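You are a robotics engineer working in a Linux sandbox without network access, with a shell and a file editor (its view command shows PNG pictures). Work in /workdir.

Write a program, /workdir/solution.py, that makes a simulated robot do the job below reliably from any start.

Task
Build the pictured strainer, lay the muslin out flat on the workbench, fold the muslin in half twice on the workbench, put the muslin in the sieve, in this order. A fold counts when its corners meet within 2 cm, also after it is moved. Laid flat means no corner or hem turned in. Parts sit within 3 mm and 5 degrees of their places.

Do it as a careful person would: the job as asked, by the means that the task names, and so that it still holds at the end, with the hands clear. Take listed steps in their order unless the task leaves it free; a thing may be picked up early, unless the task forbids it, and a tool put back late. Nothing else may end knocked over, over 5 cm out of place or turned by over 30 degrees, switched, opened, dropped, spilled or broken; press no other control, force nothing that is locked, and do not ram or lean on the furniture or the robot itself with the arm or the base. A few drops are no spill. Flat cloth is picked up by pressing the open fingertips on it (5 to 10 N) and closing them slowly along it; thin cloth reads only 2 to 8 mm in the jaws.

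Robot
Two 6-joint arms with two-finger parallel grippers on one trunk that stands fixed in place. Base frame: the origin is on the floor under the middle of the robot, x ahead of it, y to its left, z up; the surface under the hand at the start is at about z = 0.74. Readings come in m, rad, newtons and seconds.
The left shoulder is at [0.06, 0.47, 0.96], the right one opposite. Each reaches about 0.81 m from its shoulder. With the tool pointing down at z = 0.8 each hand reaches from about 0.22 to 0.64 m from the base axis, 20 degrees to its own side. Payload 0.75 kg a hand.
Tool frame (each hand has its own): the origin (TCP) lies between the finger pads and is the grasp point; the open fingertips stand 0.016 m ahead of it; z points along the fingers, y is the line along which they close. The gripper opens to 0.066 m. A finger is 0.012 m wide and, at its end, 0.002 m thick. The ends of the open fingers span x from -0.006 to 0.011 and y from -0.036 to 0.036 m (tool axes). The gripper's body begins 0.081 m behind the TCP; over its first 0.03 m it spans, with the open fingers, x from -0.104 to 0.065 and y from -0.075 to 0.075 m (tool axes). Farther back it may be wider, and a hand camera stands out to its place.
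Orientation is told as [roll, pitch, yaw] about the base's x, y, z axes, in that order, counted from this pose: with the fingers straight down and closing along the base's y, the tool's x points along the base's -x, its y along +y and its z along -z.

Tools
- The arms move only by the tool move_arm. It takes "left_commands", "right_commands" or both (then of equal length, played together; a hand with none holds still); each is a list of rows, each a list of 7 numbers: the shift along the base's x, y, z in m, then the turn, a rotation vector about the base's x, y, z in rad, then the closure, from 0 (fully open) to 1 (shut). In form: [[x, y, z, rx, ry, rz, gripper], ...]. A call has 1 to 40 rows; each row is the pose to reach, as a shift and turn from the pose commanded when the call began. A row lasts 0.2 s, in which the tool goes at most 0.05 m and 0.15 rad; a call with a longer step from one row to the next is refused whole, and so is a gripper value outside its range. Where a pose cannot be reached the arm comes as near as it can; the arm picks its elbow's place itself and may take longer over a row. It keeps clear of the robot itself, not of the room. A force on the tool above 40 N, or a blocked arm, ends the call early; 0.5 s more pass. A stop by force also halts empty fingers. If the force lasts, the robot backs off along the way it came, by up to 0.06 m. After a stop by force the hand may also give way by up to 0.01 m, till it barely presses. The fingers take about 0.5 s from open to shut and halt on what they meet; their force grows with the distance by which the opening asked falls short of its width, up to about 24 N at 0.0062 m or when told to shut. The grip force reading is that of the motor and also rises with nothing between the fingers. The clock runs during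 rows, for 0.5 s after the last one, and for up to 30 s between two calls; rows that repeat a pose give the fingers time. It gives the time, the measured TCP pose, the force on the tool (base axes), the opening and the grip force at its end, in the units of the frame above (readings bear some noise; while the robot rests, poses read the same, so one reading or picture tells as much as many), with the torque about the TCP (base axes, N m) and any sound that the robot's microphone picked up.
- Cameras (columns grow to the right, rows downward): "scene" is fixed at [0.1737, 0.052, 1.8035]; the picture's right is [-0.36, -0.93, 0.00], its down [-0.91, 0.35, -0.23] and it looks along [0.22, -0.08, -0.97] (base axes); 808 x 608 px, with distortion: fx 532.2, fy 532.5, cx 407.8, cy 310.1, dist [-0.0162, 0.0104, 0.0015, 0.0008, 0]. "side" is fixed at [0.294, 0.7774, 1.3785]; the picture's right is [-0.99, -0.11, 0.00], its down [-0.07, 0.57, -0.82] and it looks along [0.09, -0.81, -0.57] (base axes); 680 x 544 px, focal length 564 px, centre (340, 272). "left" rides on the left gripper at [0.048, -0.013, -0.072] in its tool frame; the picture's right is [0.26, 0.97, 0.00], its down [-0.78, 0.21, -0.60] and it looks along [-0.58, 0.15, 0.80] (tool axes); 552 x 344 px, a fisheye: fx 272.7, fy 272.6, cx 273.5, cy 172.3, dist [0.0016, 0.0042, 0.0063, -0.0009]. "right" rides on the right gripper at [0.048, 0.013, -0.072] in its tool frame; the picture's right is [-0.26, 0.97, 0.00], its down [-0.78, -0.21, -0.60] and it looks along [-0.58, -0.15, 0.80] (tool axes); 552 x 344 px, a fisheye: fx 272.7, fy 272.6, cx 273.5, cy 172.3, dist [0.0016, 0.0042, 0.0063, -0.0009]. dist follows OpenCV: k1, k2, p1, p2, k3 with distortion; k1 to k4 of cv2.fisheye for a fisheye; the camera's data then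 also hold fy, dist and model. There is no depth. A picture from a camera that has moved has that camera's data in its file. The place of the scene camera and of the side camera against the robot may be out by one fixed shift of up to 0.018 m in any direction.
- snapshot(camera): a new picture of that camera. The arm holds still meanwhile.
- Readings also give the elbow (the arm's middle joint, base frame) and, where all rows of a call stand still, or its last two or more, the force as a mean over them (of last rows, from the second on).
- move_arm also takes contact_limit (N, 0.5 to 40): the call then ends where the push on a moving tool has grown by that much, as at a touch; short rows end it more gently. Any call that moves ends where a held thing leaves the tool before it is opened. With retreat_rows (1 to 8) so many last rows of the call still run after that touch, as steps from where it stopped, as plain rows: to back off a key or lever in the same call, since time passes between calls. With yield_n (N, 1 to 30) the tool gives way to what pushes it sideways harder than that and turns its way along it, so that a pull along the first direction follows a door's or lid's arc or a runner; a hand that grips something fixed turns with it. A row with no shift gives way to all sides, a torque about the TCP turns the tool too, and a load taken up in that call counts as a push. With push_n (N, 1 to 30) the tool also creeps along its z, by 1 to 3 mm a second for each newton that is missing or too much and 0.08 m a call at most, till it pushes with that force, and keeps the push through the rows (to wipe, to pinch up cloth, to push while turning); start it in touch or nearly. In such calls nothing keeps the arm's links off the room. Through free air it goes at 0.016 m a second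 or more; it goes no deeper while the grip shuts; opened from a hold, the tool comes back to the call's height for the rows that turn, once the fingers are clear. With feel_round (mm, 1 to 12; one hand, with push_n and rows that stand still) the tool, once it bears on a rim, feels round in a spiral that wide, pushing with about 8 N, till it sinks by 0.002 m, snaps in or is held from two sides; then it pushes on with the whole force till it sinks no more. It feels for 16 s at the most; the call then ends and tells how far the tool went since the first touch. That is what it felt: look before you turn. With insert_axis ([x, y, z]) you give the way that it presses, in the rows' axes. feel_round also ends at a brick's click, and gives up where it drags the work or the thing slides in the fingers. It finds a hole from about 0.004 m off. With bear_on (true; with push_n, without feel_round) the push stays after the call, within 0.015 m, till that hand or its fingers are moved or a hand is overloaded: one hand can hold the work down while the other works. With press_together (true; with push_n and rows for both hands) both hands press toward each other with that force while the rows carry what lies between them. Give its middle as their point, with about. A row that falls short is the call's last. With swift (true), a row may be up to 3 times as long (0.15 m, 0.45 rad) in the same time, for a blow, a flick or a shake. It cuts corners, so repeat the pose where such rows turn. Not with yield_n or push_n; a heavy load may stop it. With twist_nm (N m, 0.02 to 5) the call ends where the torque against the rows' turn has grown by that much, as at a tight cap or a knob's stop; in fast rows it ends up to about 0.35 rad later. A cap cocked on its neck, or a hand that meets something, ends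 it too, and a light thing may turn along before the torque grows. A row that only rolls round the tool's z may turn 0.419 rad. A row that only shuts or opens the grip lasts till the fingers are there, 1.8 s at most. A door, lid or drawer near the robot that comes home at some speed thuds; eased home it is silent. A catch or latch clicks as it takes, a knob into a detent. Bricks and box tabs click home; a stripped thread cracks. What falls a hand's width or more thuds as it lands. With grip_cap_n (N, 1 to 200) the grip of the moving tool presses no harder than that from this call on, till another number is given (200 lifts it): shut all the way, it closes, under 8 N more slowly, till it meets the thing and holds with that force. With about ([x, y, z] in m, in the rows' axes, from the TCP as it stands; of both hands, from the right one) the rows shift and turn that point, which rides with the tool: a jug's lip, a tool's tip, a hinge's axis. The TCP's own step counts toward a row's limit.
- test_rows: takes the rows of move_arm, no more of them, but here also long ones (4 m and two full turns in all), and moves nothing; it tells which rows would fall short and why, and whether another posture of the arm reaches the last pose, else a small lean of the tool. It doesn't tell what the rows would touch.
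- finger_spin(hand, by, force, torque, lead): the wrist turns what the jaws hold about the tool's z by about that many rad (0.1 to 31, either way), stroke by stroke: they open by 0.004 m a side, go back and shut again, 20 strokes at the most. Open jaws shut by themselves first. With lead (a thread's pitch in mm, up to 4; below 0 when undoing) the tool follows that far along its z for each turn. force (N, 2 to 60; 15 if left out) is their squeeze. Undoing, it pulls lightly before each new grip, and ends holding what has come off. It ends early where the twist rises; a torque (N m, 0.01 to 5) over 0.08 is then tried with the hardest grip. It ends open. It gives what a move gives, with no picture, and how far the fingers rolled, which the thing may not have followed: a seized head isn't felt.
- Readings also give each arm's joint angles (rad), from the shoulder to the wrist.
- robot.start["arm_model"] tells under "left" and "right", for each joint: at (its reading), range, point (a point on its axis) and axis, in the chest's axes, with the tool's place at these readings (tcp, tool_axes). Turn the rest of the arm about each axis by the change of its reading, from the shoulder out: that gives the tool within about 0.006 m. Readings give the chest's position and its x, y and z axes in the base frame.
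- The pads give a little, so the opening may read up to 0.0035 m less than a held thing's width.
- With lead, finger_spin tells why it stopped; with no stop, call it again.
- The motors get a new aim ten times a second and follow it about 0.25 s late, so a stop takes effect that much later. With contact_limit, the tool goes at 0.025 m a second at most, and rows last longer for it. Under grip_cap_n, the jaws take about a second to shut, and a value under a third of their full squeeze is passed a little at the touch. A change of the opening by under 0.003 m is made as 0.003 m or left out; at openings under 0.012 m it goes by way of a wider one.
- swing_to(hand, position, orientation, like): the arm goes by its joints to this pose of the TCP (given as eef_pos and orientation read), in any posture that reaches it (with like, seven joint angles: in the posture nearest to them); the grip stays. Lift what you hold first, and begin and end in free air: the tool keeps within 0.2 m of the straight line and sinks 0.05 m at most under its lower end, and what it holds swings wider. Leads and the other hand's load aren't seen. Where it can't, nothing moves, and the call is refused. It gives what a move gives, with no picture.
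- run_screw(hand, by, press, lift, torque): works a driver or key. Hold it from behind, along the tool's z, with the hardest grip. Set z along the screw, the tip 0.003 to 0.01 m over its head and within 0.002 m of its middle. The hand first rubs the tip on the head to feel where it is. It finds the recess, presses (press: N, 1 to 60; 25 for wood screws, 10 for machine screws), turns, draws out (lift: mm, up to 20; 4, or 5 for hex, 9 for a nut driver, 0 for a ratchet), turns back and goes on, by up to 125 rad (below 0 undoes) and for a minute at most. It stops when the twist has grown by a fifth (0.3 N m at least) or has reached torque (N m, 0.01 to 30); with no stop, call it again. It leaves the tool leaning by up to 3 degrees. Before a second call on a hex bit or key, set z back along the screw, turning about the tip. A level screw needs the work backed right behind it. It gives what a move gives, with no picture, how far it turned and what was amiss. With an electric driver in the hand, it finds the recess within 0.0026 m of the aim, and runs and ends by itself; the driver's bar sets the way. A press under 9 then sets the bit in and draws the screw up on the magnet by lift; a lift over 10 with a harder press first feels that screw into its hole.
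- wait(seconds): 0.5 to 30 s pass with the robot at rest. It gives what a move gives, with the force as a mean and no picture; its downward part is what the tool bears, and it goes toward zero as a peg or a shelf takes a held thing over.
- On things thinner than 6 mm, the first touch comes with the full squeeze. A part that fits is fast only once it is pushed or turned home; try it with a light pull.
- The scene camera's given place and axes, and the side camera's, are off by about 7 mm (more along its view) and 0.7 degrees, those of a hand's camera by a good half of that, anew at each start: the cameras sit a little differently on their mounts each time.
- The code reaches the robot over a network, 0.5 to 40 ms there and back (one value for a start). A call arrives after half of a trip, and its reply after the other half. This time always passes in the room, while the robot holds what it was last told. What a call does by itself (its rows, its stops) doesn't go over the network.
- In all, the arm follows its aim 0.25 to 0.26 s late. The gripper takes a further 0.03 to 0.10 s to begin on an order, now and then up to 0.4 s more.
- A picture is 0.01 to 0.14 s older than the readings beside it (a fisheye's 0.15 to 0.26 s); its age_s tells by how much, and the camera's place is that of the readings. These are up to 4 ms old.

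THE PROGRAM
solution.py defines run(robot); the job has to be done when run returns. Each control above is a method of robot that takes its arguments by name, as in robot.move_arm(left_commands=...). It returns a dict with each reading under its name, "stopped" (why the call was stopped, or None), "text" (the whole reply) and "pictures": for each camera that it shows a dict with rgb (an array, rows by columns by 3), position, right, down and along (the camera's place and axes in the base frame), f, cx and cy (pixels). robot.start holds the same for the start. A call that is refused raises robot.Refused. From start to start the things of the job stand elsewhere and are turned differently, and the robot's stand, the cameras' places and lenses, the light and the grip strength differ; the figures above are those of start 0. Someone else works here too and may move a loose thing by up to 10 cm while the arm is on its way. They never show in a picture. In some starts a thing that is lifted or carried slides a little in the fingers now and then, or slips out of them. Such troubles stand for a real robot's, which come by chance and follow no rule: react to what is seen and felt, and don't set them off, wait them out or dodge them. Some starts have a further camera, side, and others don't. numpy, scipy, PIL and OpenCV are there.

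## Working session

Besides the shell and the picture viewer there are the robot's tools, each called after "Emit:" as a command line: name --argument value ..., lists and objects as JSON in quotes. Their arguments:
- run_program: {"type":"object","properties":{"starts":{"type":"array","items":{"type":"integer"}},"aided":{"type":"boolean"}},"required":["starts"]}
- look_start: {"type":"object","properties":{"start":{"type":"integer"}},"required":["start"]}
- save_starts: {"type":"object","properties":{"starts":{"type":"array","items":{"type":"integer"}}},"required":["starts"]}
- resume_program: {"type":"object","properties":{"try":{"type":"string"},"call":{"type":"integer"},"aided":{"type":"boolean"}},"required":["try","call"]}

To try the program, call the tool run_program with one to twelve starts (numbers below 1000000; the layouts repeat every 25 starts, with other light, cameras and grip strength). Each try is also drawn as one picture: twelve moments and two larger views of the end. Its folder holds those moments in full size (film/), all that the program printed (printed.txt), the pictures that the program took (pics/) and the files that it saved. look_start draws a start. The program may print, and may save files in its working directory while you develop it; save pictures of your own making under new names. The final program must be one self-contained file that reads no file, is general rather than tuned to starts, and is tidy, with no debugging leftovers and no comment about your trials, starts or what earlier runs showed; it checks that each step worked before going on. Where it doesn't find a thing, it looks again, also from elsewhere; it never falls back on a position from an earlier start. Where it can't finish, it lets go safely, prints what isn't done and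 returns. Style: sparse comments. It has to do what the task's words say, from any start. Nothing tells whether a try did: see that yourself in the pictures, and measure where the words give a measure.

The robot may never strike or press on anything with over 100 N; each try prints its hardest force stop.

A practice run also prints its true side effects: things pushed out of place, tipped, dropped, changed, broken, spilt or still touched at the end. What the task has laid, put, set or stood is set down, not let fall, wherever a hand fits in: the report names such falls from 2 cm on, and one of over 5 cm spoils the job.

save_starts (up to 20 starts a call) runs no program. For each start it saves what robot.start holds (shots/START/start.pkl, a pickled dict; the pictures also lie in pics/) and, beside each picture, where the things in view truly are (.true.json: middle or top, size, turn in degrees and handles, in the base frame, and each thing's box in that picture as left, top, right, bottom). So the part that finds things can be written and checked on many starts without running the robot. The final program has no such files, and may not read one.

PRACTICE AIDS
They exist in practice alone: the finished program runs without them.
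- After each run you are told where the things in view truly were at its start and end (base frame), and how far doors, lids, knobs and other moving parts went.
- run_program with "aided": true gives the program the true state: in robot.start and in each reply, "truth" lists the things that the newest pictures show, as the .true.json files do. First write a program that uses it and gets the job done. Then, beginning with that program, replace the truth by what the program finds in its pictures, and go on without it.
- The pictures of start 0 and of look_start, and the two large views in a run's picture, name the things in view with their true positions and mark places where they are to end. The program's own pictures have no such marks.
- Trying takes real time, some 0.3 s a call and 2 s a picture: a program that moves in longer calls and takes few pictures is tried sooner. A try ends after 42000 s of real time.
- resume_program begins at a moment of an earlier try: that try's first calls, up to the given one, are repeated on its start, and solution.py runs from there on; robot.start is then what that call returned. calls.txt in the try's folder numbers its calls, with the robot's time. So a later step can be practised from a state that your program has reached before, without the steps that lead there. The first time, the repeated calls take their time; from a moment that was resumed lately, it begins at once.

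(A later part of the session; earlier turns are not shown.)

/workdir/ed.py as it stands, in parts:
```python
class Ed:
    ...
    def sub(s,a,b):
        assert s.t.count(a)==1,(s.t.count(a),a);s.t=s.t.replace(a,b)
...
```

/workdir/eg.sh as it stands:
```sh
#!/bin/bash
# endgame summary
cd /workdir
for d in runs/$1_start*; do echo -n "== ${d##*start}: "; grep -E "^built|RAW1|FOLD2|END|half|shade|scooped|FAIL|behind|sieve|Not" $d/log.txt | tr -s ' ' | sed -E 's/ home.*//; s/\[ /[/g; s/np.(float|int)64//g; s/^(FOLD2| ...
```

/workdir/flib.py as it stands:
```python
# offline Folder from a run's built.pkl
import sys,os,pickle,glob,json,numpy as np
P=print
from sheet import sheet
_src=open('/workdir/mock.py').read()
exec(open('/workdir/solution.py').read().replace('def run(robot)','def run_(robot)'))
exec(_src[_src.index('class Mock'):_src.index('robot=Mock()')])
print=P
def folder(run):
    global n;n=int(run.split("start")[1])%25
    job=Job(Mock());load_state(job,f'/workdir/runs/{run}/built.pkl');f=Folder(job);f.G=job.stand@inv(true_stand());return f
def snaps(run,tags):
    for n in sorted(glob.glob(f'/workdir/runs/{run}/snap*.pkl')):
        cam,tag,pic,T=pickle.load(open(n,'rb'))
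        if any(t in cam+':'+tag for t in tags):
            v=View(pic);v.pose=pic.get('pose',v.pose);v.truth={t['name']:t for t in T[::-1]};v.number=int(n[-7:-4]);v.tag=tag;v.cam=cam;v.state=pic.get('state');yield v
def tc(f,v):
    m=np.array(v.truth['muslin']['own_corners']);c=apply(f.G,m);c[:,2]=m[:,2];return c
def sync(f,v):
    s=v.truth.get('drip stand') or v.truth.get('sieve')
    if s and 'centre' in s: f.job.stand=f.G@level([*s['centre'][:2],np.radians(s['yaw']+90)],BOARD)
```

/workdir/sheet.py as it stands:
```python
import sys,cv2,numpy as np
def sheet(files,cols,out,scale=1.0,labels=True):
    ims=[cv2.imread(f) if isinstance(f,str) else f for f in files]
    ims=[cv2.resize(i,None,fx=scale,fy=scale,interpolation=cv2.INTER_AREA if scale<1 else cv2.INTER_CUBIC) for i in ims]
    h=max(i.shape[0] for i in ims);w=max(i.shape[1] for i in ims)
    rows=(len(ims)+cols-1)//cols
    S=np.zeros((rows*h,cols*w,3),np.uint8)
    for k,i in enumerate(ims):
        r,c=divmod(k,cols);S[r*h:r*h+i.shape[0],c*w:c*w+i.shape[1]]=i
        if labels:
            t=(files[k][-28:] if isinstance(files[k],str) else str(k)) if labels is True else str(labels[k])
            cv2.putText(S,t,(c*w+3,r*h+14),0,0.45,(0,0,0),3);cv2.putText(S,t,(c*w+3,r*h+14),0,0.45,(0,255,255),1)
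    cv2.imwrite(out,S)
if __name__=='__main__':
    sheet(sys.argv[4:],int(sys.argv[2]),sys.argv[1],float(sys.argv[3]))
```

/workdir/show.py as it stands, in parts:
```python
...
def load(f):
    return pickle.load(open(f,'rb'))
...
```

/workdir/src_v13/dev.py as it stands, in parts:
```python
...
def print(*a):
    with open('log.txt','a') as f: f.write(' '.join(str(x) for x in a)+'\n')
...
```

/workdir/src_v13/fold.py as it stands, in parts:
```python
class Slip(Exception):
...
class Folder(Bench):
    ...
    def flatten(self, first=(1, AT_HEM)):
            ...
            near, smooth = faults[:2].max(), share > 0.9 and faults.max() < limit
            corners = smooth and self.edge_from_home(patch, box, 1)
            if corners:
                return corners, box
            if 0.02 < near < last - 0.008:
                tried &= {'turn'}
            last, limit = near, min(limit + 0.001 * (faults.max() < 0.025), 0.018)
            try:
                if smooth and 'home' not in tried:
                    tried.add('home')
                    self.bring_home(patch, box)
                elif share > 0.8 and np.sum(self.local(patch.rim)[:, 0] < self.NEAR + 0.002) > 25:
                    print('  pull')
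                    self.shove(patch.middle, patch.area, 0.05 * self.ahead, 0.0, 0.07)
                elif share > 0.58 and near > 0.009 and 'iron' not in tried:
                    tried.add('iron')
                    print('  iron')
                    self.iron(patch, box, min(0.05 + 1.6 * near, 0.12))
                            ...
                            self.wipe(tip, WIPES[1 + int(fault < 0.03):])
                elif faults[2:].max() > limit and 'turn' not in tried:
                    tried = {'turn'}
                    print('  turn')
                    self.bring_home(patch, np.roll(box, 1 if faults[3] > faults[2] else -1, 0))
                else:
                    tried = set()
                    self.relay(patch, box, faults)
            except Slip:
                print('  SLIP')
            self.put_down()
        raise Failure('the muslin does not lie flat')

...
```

```bash
cd /workdir && cat > e1.py <<'EOF'
from ed import *
with Ed('fold.py') as e:
    e.sub("""            try:
                if smooth and 'home'""","""            with contextlib.suppress(Slip):
                if smooth and 'home'""")
    e.sub("""            except Slip:
                print('  SLIP')
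""","")
with Ed('dev.py') as e:
    e.t+="""
def _slip(self):
    import sys;print('  SLIP',sys._getframe(1).f_code.co_name)
Slip.__init__=_slip
"""
EOF
python3 e1.py; python3 strip.py; cat src/arm.py | sed -n 150,307p
```

```text
lines 2460 used once ['__getitem__', 'optimize', '__len__', 'settle', 'ground']
undefined set()
unused in fingers {'n'}
unused in resect {'found'}
unused in align_leg {'corner'}
unused in watch {'found'}
unused in wipe {'e'}
longest 171
    def hold(self, tip, yaw=None, lean=0.0, most=1.3):
        """Pose with the fingertips at a point and the closing line level, leaning out no more than the reach needs."""
        yaw = self.bearing(tip) if yaw is None else yaw
        out = 1.0 if abs(wrap(yaw - self.bearing(tip))) <= np.pi / 2 else -1.0
        for a in np.arange(lean, max(most, lean) + 0.001, 0.03):
            R = spin(2, yaw) @ spin(1, -out * a) @ DOWN
            T = frame(R, tip - TIP * R[:, 2])
            if self.reaches(T):
                break
        return T

    def body(self, q):
        """Balls that cover the arm and hand: middles and radii."""
        joints, T = self.chain(q)
        t = np.linspace(0, 1, 7)[:, None]
        hand = [[0, 0, 0], [0, 0, -0.05], [0, 0, -0.1], [0, 0, -0.15], [-0.08, 0, -0.1], [0.05, 0, -0.085],
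                [0, 0.055, -0.1], [0, -0.055, -0.1]]
        balls = np.vstack([joints[0] + t * (joints[1] - joints[0]), joints[1] + t * (joints[2] - joints[1]), apply(T, hand)])
        return balls, np.array([0.06] * 7 + [0.045] * 7 + [0.02, 0.04, 0.055, 0.05, 0.04, 0.025, 0.03, 0.03])

    def hides(self, eye, points, q=None):
        """Which points the arm hides from an eye."""
        balls, radii = self.body(self.q + self.errors if q is None else q)
        ray = np.asarray(points) - eye
        t = np.clip((balls - eye) @ ray.T / np.sum(ray * ray, -1), 0, 1)
        return np.any(norm(eye + t[..., None] * ray - balls[:, None]) < radii[:, None], 0)


class Rig:
    """Moves the arms and takes pictures."""

    def __init__(self, robot):
        self.robot = robot
        self.left, self.right = self.arms = Arm('left', robot.start), Arm('right', robot.start)
        self.scene_pose, self.halted = None, False

    def other(self, arm):
        return self.left if arm is self.right else self.right

    def take(self, reply):
        for arm in self.arms:
            arm.read(reply)
        return reply

    def play(self, plans, grips=None, forces=None, gain=0.8, **options):
        """Plays one pose a row for each arm in plans; grips and forces give its closures and pushes by row."""
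        grips, forces = grips or {}, forces or {}
        aims = {arm: arm.commands(poses, forces.get(arm)) for arm, poses in plans.items()}
        starts = {arm: arm.q for arm in plans}
        reply = self.send({arm: list(zip(aims[arm][0], grips.get(arm, [arm.grip] * len(plans[arm])))) for arm in plans}, **options)
        for arm, (_, goal, drag) in aims.items():
            free = gain and arm not in forces and not self.halted
            if free and arm.synced:
                arm.learn(starts[arm], goal, drag, gain)
            arm.drag = np.where(drag == 0, arm.drag, drag)
            if free and not arm.synced and np.all(drag[:3] != 0):
                arm.guess_aim(1.0)
        return reply

    def send(self, rows, dogged=False, swift=False):
        """Commands rows of pose and closure. It goes on after a row that falls short, and when dogged after a stop too."""
        done, count, stops, overreach = 0, len(next(iter(rows.values()))), 0, 0.0
        while done < count:
            part, owners = {arm: [(arm.aim, arm.grip)] for arm in rows}, []
            for i in range(done, count):
                steps = [apart(part[arm][-1][0], rows[arm][i][0]) for arm in rows]
                n = int(np.ceil(max(max(d / 0.049, w / 0.147, 1e-3) for d, w in steps) / (3 if swift else 1)))
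                if len(owners) + n > 40:
                    break
                for arm, way in part.items():
                    way += [(between(way[-1][0], rows[arm][i][0], j / n), rows[arm][i][1]) for j in range(1, n + 1)]
                owners += [i] * n
            commands = {arm.name + '_commands': [arm.row(*row) for row in way[1:]] for arm, way in part.items()}
            reply = self.take(self.robot.move_arm(**commands, **({'swift': True} if swift else {})))
            short = [arm for arm in rows if arm.name + ' hand out of reach' in reply['text']]
            self.halted = bool(reply['stopped'] or short)
            row = self.halted and re.search(r'row (\d+)', reply['stopped'] or reply['text'].split('out of reach')[1])
            last = min(int(row[1]), len(owners)) if row else len(owners)
            for arm, way in part.items():
                arm.aim, arm.grip = way[last]
                if reply['stopped'] or arm in short:
                    arm.guess_aim(0.0 if reply['stopped'] else 0.5, overreach)
            done, stops = owners[last - 1] + 1, stops + bool(reply['stopped'])
            overreach = min(overreach + 0.004 * ('is stretched' in reply['text']), 0.012)
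            if stops > 8 * dogged:
                break
        return reply

    def allows(self, arm, poses):
        """Whether the robot would follow these poses, which it doesn't where it comes too near itself."""
        rows = [arm.row(T, arm.grip) for T in arm.commands(poses)[0]]
        return 'would fall short' not in self.robot.test_rows(**{arm.name + '_commands': rows})['text']

    def swing(self, arm, T):
        """Goes to a pose by an absolute command, so that the commanded pose is known again."""
        aim = arm.commands([T])[0][0]
        q = arm.ik(T) * [-arm.side, 1, 1, -arm.side, 1, -arm.side]
        angles = Rotation.from_matrix(aim[:3, :3] @ DOWN).as_euler('xyz')
        self.take(self.robot.swing_to(hand=arm.name, position=aim[:3, 3].tolist(), orientation=angles.tolist(),
                                      like=np.insert(q, 2, 0.0).tolist()))
        arm.aim, arm.synced = aim, True

    def press(self, goals, newtons, rows=3):
        """Pushes straight down with hands that bear on something at about these poses."""
        forces = -UP * np.linspace(0, newtons, rows + 1)[1:, None]
        return self.play({arm: [T] * rows for arm, T in goals.items()}, forces={arm: forces for arm in goals})

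    def move(self, paths, step=0.04, grip=None, rest=0, **options):
        """Leads each arm in paths through its poses; the arms pass them together and ease into the last."""
        paths = {arm: [arm.pose, *poses] for arm, poses in paths.items()}
        count = len(next(iter(paths.values())))
        spans = [max(max(d / step, w / max(0.125, 3 * step - 0.02), 1e-6) for d, w in (apart(*p[i:i + 2]) for p in paths.values()))
                 for i in range(count - 1)]
        marks = np.r_[0, np.cumsum(spans)]
        ease = [e for e in (0.5, 0.12) if e < 0.7 * marks[-1] and e * step > 0.002]
        top = marks[-1] - (ease[0] if ease else 0)
        times = [*np.linspace(0, top, int(np.ceil(top)) + 1)[1:], *(marks[-1] - np.array([*ease[1:], 0] if ease else []))]
        times += [marks[-1]] * rest
        index = np.clip(np.searchsorted(marks, times) - 1, 0, count - 2)
        plans = {arm: [between(p[i], p[i + 1], (t - marks[i]) / spans[i]) for i, t in zip(index, times)]
                 for arm, p in paths.items()}
        return self.play(plans, None if grip is None else {arm: [grip] * len(times) for arm in plans}, **options)

    def go(self, arm, *poses, **options):
        return self.move({arm: poses}, **options)

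    def ease_down(self, arm, goal):
        """Comes down to a pose so that every joint arrives turning as it would on the further way down."""
        q = arm.ik(goal, arm.q)
        turn = arm.ik(shifted(goal, -0.012 * UP), q) - q
        turn += np.where(turn < -1e-4, -0.007, 0.007)
        return self.play({arm: [arm.fk(q - turn * t) for t in (1, 1, 1, 0.8, 0.6, 0.4, 0.25, 0.13, 0.05, 0)]}, gain=0.55)

    def settle(self, goals, within=0.001, tries=3):
        """Corrects what is left between the hands and their goals."""
        for _ in range(tries):
            off = {arm: [T] for arm, T in goals.items() if apart(arm.pose, T)[0] > within or apart(arm.pose, T)[1] > 12 * within}
            if not off:
                break
            self.move(off)

    def jaws(self, widths, rows=1, **options):
        """Opens or shuts hands to these widths, evenly over so many rows."""
        ramps = {arm: np.linspace(arm.grip, np.clip(1 - w / GAPE, 0, 1), rows + 1)[1:] for arm, w in widths.items()}
        return self.send({arm: [(arm.aim, g) for g in ramp] for arm, ramp in ramps.items()}, **options)

    def wait(self, seconds):
        return self.take(self.robot.wait(seconds=seconds))

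    def look(self, arm=None):
        """A picture from a hand's camera or the scene camera, with the camera's calibrated pose."""
        name = arm.name if arm else 'scene'
        view = View(self.robot.snapshot(camera=name)['pictures'][name])
        if arm:
            view.pose = arm.pose @ arm.mount
        elif self.scene_pose is not None:
            view.pose = self.scene_pose
        return view
```

```bash
cd /workdir && ./eg.sh 067 | sed -E 's/left behind[^;]*;//g; s/ scooped[^;]*;//g' ; python3 t2.py 066 067; cat t2.py
```

```text
== 25: built 237; half [1 3] lead [6 32] w -35 off [6 5 10 -5] # 102; half [6 1] lead [-3 21] w -29 off [6 5 9 -3] # 103; half [4 0] lead [-2 13] w -17 off [5 5 8 -3] # 104;RAW1 359 L [-9 -2] R [2 12] z [1 11 6 1] # 111;  shade 1 323 # 121; shade 0 120 # 122;FOLD2 [-10 1] [-6 1] [-2 6] z [1 5 5 4] gap 10 11 # 123; END [-6 0] [-4 1] [-2 4] z [144 150 150 150] gap 6 8 # 135; in sieve ((1.03), (75));FAIL Failure('the muslin does not lie folded in the sieve') [('run', 2686), ('work', 2500)];Not done: putting it in the sieve (the muslin does not lie folded in the sieve).;
== 26: built 241; half [5 4] lead [-4 -24] w 18 off [2 10 -4 7] # 111; half [1 1] lead [25 2] w 23 off [7 4 -1 4] # 112; half [2 1] lead [-1 -8] w 10 off [3 5 -1 4] # 113;RAW1 431 L [7 0] R [-25 28] z [1 16 3 3] # 120;  shade 404 295 # 130; shade 85 241 # 131;FOLD2 [5 5] [3 -7] [40 -4] z [1 12 11 15] gap 41 43 # 132; END [5 13] [4 -7] [43 -11] z [144 151 149 155] gap 45 46 # 144; in sieve ((1.2), (0));FAIL Failure('the muslin does not lie folded in the sieve') [('run', 2686), ('work', 2500)];Not done: putting it in the sieve (the muslin does not lie folded in the sieve).;
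== 28: built 225; half [13 0] lead [4 -2] w -13 off [11 8 11 3] # 97;RAW1 340 L [-1 -6] R [12 8] z [1 14 14 1] # 104;  shade 113 0 # 114; shade 0 0 # 115;FOLD2 [-2 -1] [9 9] [-5 -10] z [1 9 5 11] gap 24 24 # 116; END [1 -1] [15 8] [-2 -14] z [144 153 145 150] gap 28 28 # 128; in sieve ((1.06), (0));
== 29: built 236; half [2 0] lead [15 11] w -6 off [3 4 1 -3] # 103;RAW1 324 L [5 1] R [7 -2] z [1 4 3 1] # 110;  shade 0 13 # 120; shade 0 0 # 121;FOLD2 [-11 -1] [-2 8] [-4 -6] z [1 5 11 13] gap 14 15 # 122; END [-6 -2] [3 4] [0 -10] z [144 149 152 154] gap 14 14 # 133; in sieve ((1.06), (0));
== 31: built 257; half [4 2] lead [-10 -15] w 2 off [-3 7 -9 2] # 119; half [3 2] lead [8 2] w -1 off [-4 7 -8 1] # 120;RAW1 486 L [11 -6] R [5 -7] z [3 5 3 1] # 127;  shade 745 1027 # 137; shade 601 235 # 138; shade 620 34 # 139; shade 551 19 # 140;FOLD2 [0 -6] [10 12] [23 -52] z [1 7 8 5] gap 66 66 # 141; END [3 -3] [21 11] [105 -128] z [144 154 159 179] gap 166 169 # 152; in sieve ((1.09), (0));
== 32: built 234; half [0 2] lead [16 22] w -1 off [3 0 9 -2] # 108;RAW1 430 L [7 -2] R [-8 4] z [1 2 13 1] # 115;  shade 0 488 # 125; shade 0 0 # 126;FOLD2 [2 1] [4 2] [11 -1] z [1 3 7 14] gap 11 17 # 127; END [1 4] [4 3] [10 3] z [144 146 146 155] gap 10 15 # 138; in sieve ((1.05), (0));
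== 33: built 259; half [0 5] lead [-22 -23] w -13 off [-15 -4 5 -3] # 108; half [0 0] lead [-8 12] w -21 off [3 2 4 -2] # 109; half [0 0] lead [-2 3] w -6 off [3 1 4 -2] # 110;RAW1 367 L [0 -2] R [10 3] z [1 8 12 1] # 117;  shade 447 1559 # 127; shade 195 983 # 128; shade 273 674 # 129; shade 249 680 # 130;FOLD2 [-1 0] [16 6] [10 -78] z [1 6 1 11] gap 84 84 # 131; END [4 1] [24 5] [132 -174] z [156 158 149 125] gap 218 220 # 142; in sieve ((0.97), (320));FAIL Failure('the muslin does not lie folded in the sieve') [('run', 2686), ('work', 2500)];Not done: putting it in the sieve (the muslin does not lie folded in the sieve).;
== 34: built 221;FAIL Failure('time') [('run', 2686), ('work', 2488), ('flatten', 2216), ('dev_state', 2608)];Not done: laying the muslin out flat, folding it in half twice, putting it in the sieve (time).;
== 38: FAIL Failure('a leg does not go into its socket') [('run', 2686), ('work', 1753), ('legs', 1601), ('plant_leg';Not done: building the strainer, laying the muslin out flat, folding it in half twice, putting it in the sieve;
== 40: built 250;FAIL Failure('time') [('run', 2686), ('work', 2488), ('flatten', 2216), ('dev_state', 2608)];Not done: laying the muslin out flat, folding it in half twice, putting it in the sieve (time).;
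== 41: built 209; half [21 0] lead [-25 -13] w -14 off [22 -13 8 -4] # 105; half [27 0] lead [-10 2] w -10 off [22 -12 8 -4] # 106; half [29 0] lead [-5 3] w -7 off [23 -12 7 -3] # 107; half [29 0] lead [-4 2] w -3 off [21 -11 6 -5] # 108; half [35 0] lead [10 4] w 3 off [21 -12 7 -3] # 109;RAW1 370 L [-1 2] R [14 7] z [8 11 10 1] # 116;  shade 45 94 # 126; shade 0 72 # 127;FOLD2 [-5 -3] [4 -11] [-9 -23] z [6 7 13 11] gap 24 25 # 128; END [-4 -6] [7 -12] [-5 -29] z [149 149 153 154] gap 29 30 # 139; in sieve ((1.13), (0));
== 46: built 210; half [41 0] lead [23 14] w 10 off [13 -3 4 -7] # 94; half [0 0] lead [-8 12] w -12 off [12 0 4 -5] # 95; half [7 0] lead [10 5] w 8 off [13 -2 4 -5] # 96;RAW1 318 L [0 -6] R [0 10] z [2 2 20 1] # 103;  shade 3 0 # 113; shade 0 0 # 114;FOLD2 [-15 -1] [-5 7] [-13 -9] z [3 4 1 7] gap 19 20 # 115;  END [-9 -3] [-3 3] [-11 -17] z [145 148 150 150] gap 21 21 # 134; in sieve ((1.09), (0));
066_25 l w2.0 hand-bot [ 24 -32] tip-hand [ 0 23 4] after [-7 25] bm [0 0] | r w2.2 hand-bot [19 22] tip-hand [ 4 -15 0] after [-12 -14] bm [0 0] |
066_28 l w2.0 hand-bot [ 8 -2] tip-hand [ 5 3 -2] after [10 -2] bm [ 0 -1] | r w1.5 hand-bot [ 6 12] tip-hand [ 6 -11 12] after [-14 -3] bm [0 1] |
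066_30 l w1.3 hand-bot [ 4 -9] tip-hand [ 3 9 11] after [-5 6] bm [0 0] | r w6.6 hand-bot [14 13] tip-hand [ 0 -6 10] after [-17 -7] bm [0 0] |
066_31 l w1.9 hand-bot [ 39 -11] tip-hand [-2 11 -4] after [-5 20] bm [-1 0] | r w1.7 hand-bot [26 26] tip-hand [ 0 -8 -1] after [-12 -9] bm [0 0] |
066_35 l w1.5 hand-bot [ 17 -12] tip-hand [ 0 1 -2] after [-9 1] bm [1 4] | r w2.2 hand-bot [12 11] tip-hand [ 3 -12 14] after [-19 -5] bm [0 2] |
066_38 l w1.9 hand-bot [18 -9] tip-hand [-1 -6 5] after [-18 3] bm [ 1 -1] | r w1.9 hand-bot [ 9 21] tip-hand [ 4 -15 13] after [-16 -9] bm [ 0 -1] |
066_41 l w2.0 hand-bot [ -5 -13] tip-hand [ 4 7 12] after [-18 14] bm [1 1] | r w1.9 hand-bot [18 21] tip-hand [ 4 -7 16] after [-21 -3] bm [1 0] |
066_43 l w1.8 hand-bot [ 5 -8] tip-hand [ 4 10 5] after [-7 13] bm [-2 0] | r w1.9 hand-bot [13 15] tip-hand [ 6 -16 0] after [-11 -7] bm [0 0] |
066_46 l w2.1 hand-bot [ 11 -12] tip-hand [ 1 13 -3] after [-15 15] bm [0 0] | r w1.8 hand-bot [15 13] tip-hand [ 1 -13 0] after [-11 -11] bm [0 0] |
067_25 l w2.0 hand-bot [ 9 -17] tip-hand [-1 16 4] after [-21 14] bm [-3 -1] | r w2.2 hand-bot [32 5] tip-hand [-8 -5 -6] after [-30 9] bm [0 2] |
067_26 l w1.7 hand-bot [ 15 -22] tip-hand [-13 14 1] after [-9 25] bm [-1 2] | r w1.4 hand-bot [13 9] tip-hand [ 4 -13 12] after [-37 22] bm [2 3] |
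067_28 l w2.0 hand-bot [ 3 -6] tip-hand [4 2 9] after [-7 1] bm [-3 1] | r w2.2 hand-bot [30 7] tip-hand [ 0 -2 14] after [-18 1] bm [0 0] |
067_29 l w2.0 hand-bot [ 14 -11] tip-hand [ 2 13 4] after [-19 12] bm [-10 0] | r w1.8 hand-bot [20 12] tip-hand [ 2 -16 1] after [-13 -15] bm [ 0 -1] |
067_31 l w2.1 hand-bot [ 24 -10] tip-hand [ -7 12 -12] after [-14 3] bm [-1 -1] | r w1.7 hand-bot [16 5] tip-hand [ 6 -14 10] after [-10 -12] bm [0 0] |
067_32 l w1.9 hand-bot [ 29 -13] tip-hand [-11 6 -7] after [-24 10] bm [-2 -1] | r w1.5 hand-bot [21 8] tip-hand [ 0 -7 8] after [-27 -5] bm [ 2 -1] |
067_33 l w1.5 hand-bot [ 12 -11] tip-hand [ 1 10 7] after [-12 9] bm [0 0] | r w1.9 hand-bot [29 7] tip-hand [ 4 -6 15] after [-19 -5] bm [0 0] |
067_41 l w1.8 hand-bot [ 5 -10] tip-hand [ 4 16 6] after [-9 13] bm [-3 0] | r w1.8 hand-bot [28 11] tip-hand [ 2 -6 7] after [-14 -5] bm [0 0] |
067_46 l w2.1 hand-bot [ 7 -18] tip-hand [1 6 0] after [-8 13] bm [0 1] | r w1.8 hand-bot [25 14] tip-hand [ 9 -19 27] after [-25 -1] bm [0 3] |
from flib import *
import sys
os.chdir('/tmp')
runs=[os.path.basename(r) for n in sys.argv[1:] for r in sorted(glob.glob(f'/workdir/runs/{n}_start*')) if os.path.exists(r+'/built.pkl')]
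for run in runs:
    f=folder(run)
    V=list(snaps(run,['held','raw1','pinched','half']))
    ks=[i for i,v in enumerate(V) if v.tag=='raw1']
    if not ks: continue
    r=V[ks[0]];h=V[ks[0]-1];B=f.bench[:3,:3];out=[]
    pin=V[[i for i,v in enumerate(V) if v.tag=='half'][0]-1]
    ch,cr=tc(f,h),tc(f,r)
    hv=[v for v in V if v.tag=='half'][0];o=np.argsort(tc(f,hv)[:,2])
    for a in('left','right'):
        t=tip_of(h.state[a]['pose']);top=min(o[2:],key=lambda k:norm(ch[k]-t));bot=min(o[:2],key=lambda k:norm(ch[k]-t))
        out+=[a[0],'w%.1f'%(h.state[a]['width']*1e3),'hand-bot',mm((t-ch[bot])@B)[:2],'tip-hand',mm((ch[top]-t)@B),'after',mm((cr[top]-t)@B)[:2],'bm',mm((cr[bot]-ch[bot])@B)[:2],'|']
    P(run[:4]+run[9:],' '.join(' '.join(str(x).split()) for x in out))
```

```bash
cd /workdir && cat flib.py tags.py zt.py; python3 - <<'EOF'
import glob,pickle,collections
for r in ['067_start28','066_start28','063_start37']:
    print(r,[ (i+1,*pickle.load(open(f,'rb'))[:2]) for i,f in enumerate(sorted(glob.glob(f'/workdir/runs/{r}/snap*.pkl')))][-36:])
EOF
```

```text
# offline Folder from a run's built.pkl
import sys,os,pickle,glob,json,numpy as np
P=print
from sheet import sheet
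_src=open('/workdir/mock.py').read()
exec(open('/workdir/solution.py').read().replace('def run(robot)','def run_(robot)'))
exec(_src[_src.index('class Mock'):_src.index('robot=Mock()')])
print=P
def folder(run):
    global n;n=int(run.split("start")[1])%25
    job=Job(Mock());load_state(job,f'/workdir/runs/{run}/built.pkl');f=Folder(job);f.G=job.stand@inv(true_stand());return f
def snaps(run,tags):
    for n in sorted(glob.glob(f'/workdir/runs/{run}/snap*.pkl')):
        cam,tag,pic,T=pickle.load(open(n,'rb'))
        if any(t in cam+':'+tag for t in tags):
            v=View(pic);v.pose=pic.get('pose',v.pose);v.truth={t['name']:t for t in T[::-1]};v.number=int(n[-7:-4]);v.tag=tag;v.cam=cam;v.state=pic.get('state');yield v
def tc(f,v):
    m=np.array(v.truth['muslin']['own_corners']);c=apply(f.G,m);c[:,2]=m[:,2];return c
def sync(f,v):
    s=v.truth.get('drip stand') or v.truth.get('sieve')
    if s and 'centre' in s: f.job.stand=f.G@level([*s['centre'][:2],np.radians(s['yaw']+90)],BOARD)
import sys,glob
from devlib import *
# tags.py cols scale run tag,tag [zoom]
cols=int(sys.argv[1]);sc=float(sys.argv[2]);tags=sys.argv[4].split(',');ims=[];lab=[];zoom=len(sys.argv)>5
for run in sys.argv[3].split(','):
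  for k in range(1,len(glob.glob(f'/workdir/runs/{run}/snap*.pkl'))+1):
    cam,tag,_,_=pickle.load(open(f'/workdir/runs/{run}/snap{k:03d}.pkl','rb'))
    if not any(t in cam+':'+tag for t in tags): continue
    v=vw(run,k);im=v.rgb[...,::-1].copy();m=muslin(v.truth)
    if v.cam in('left','right'):
        im=im[::-1,::-1].copy()
        if zoom: im=cv2.resize(im[150:322,138:414],(552,344),interpolation=cv2.INTER_CUBIC)
    elif m:
        u=v.project(np.array(m['centre']));w,h=(368,230) if v.cam=='side' else (184,115) if zoom else (276,172)
        x,y=int(np.clip(u[0]-w/2,0,v.w-w)),int(np.clip(u[1]-h/2,0,v.h-h));im=cv2.resize(im[y:y+h,x:x+w],(552,344),interpolation=cv2.INTER_CUBIC)
    else: im=cv2.resize(im,(552,344))
    ims.append(im);lab.append(f'{run[9:]} {k} {v.cam} {v.tag}')
sheet(ims,cols,'/workdir/v/a.png',sc,lab)
# zt.py cols scale RUN:n|tag,.. : zoomed bench-frame plan views (any camera) around the cloth's near corners
from flib import *
ims=[];lab=[];C=[(0,0,255),(0,160,0),(255,0,0),(255,0,255)]
W=float(os.environ.get('W',.32));H=float(os.environ.get('H',.17));S=float(os.environ.get('S',.0005))
for arg in sys.argv[3:]:
    run,ns=arg.split(':');f=folder(run);seen=set()
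    tags=[t for t in ns.split(',') if not t.isdigit()];nums=[int(t) for t in ns.split(',') if t.isdigit()]
    for v in snaps(run,[':']):
        if v.number not in nums and (v.tag not in tags or v.tag in seen): continue
        seen.add(v.tag);c=f.local(tc(f,v)[:,:2]);u0,w0=c[:,0].min()-.02+H,c[:,1].max()+.02
        u,w=np.mgrid[0:int(H/S),0:int(W/S)]*-S;im=sample(v.rgb,v.project(at(f.world(np.stack([u+u0,w+w0],-1)),BENCH+.003)))[...,::-1].copy()
        g=cv2.GaussianBlur(im.astype(float),(0,0),2);im=np.uint8(np.clip(g+2.5*(g-cv2.GaussianBlur(g,(0,0),14)),0,255)*.9)
        for p,col in zip(tc(f,v),C):
            a,b=f.local(v.ground(v.project(p),BENCH+.003)[:2]);cv2.circle(im,(int((w0-b)/S),int((u0-a)/S)),4,col,-1)
        ims.append(im);lab.append(f'{run} {v.number}')
sheet(ims,int(sys.argv[1]),'/workdir/v/a.png',float(sys.argv[2]),lab)
067_start28 [(95, 'left', 'pinched'), (96, 'right', 'pinched'), (97, 'scene', 'half'), (98, 'left', 'land'), (99, 'right', 'land'), (100, 'left', 'land'), (101, 'right', 'land'), (102, 'left', 'held'), (103, 'right', 'held'), (104, 'scene', 'raw1'), (105, 'scene', 'folded'), (106, 'right', 'above'), (107, 'right', 'pinched'), (108, 'scene', 'half'), (109, 'right', 'land'), (110, 'right', 'land'), (111, 'right', 'land'), (112, 'scene', 'held2'), (113, 'scene', 'raw2'), (114, 'scene', 'packet'), (115, 'scene', 'packet'), (116, 'scene', 'fold2'), (117, 'scene', 'folded'), (118, 'scene', 'jut'), (119, 'scene', 'jut'), (120, 'left', 'brink'), (121, 'left', 'low'), (122, 'left', 'pinched'), (123, 'left', 'lifted'), (124, 'scene', 'up'), (125, 'side', 'hang'), (126, 'left', 'laid'), (127, 'scene', 'down'), (128, 'scene', 'end'), (129, 'scene', 'final'), (130, 'scene', 'dev_end')]
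066_start28 [(120, 'right', 'land'), (121, 'left', 'land'), (122, 'right', 'land'), (123, 'left', 'land'), (124, 'right', 'land'), (125, 'left', 'held'), (126, 'right', 'held'), (127, 'scene', 'raw1'), (128, 'scene', 'folded'), (129, 'right', 'above'), (130, 'right', 'pinched'), (131, 'scene', 'half'), (132, 'right', 'land'), (133, 'right', 'land'), (134, 'right', 'land'), (135, 'right', 'land'), (136, 'scene', 'held2'), (137, 'right', 'released'), (138, 'scene', 'raw2'), (139, 'scene', 'fold2'), (140, 'scene', 'folded'), (141, 'scene', 'jut'), (142, 'left', 'brink'), (143, 'left', 'low'), (144, 'left', 'low'), (145, 'left', 'low'), (146, 'left', 'pinched'), (147, 'left', 'lifted'), (148, 'scene', 'up'), (149, 'side', 'hang'), (150, 'left', 'laid'), (151, 'scene', 'down'), (152, 'left', 'inspect3'), (153, 'scene', 'end'), (154, 'scene', 'final'), (155, 'scene', 'endgame')]
063_start37 [(96, 'right', 'land'), (97, 'left', 'land'), (98, 'right', 'land'), (99, 'left', 'held'), (100, 'right', 'held'), (101, 'scene', 'raw1'), (102, 'scene', 'folded'), (103, 'right', 'above'), (104, 'right', 'pinched'), (105, 'scene', 'half'), (106, 'right', 'land'), (107, 'right', 'land'), (108, 'right', 'land'), (109, 'right', 'land'), (110, 'scene', 'held2'), (111, 'right', 'released'), (112, 'scene', 'raw2'), (113, 'right', 'wiped'), (114, 'scene', 'wiped'), (115, 'right', 'wiped'), (116, 'scene', 'wiped'), (117, 'scene', 'fold2'), (118, 'scene', 'folded'), (119, 'scene', 'jut'), (120, 'left', 'brink'), (121, 'left', 'low'), (122, 'left', 'low'), (123, 'left', 'low'), (124, 'left', 'pinched'), (125, 'scene', 'up'), (126, 'side', 'hang'), (127, 'left', 'laid'), (128, 'scene', 'down'), (129, 'left', 'inspect3'), (130, 'scene', 'end'), (131, 'scene', 'endgame')]
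```

```bash
cd /workdir && python3 zt.py 3 0.85 $(for s in 25 26 28 29 31 32 33 41 46; do echo 067_start$s:folded; done)
```

```text
(no output)
```

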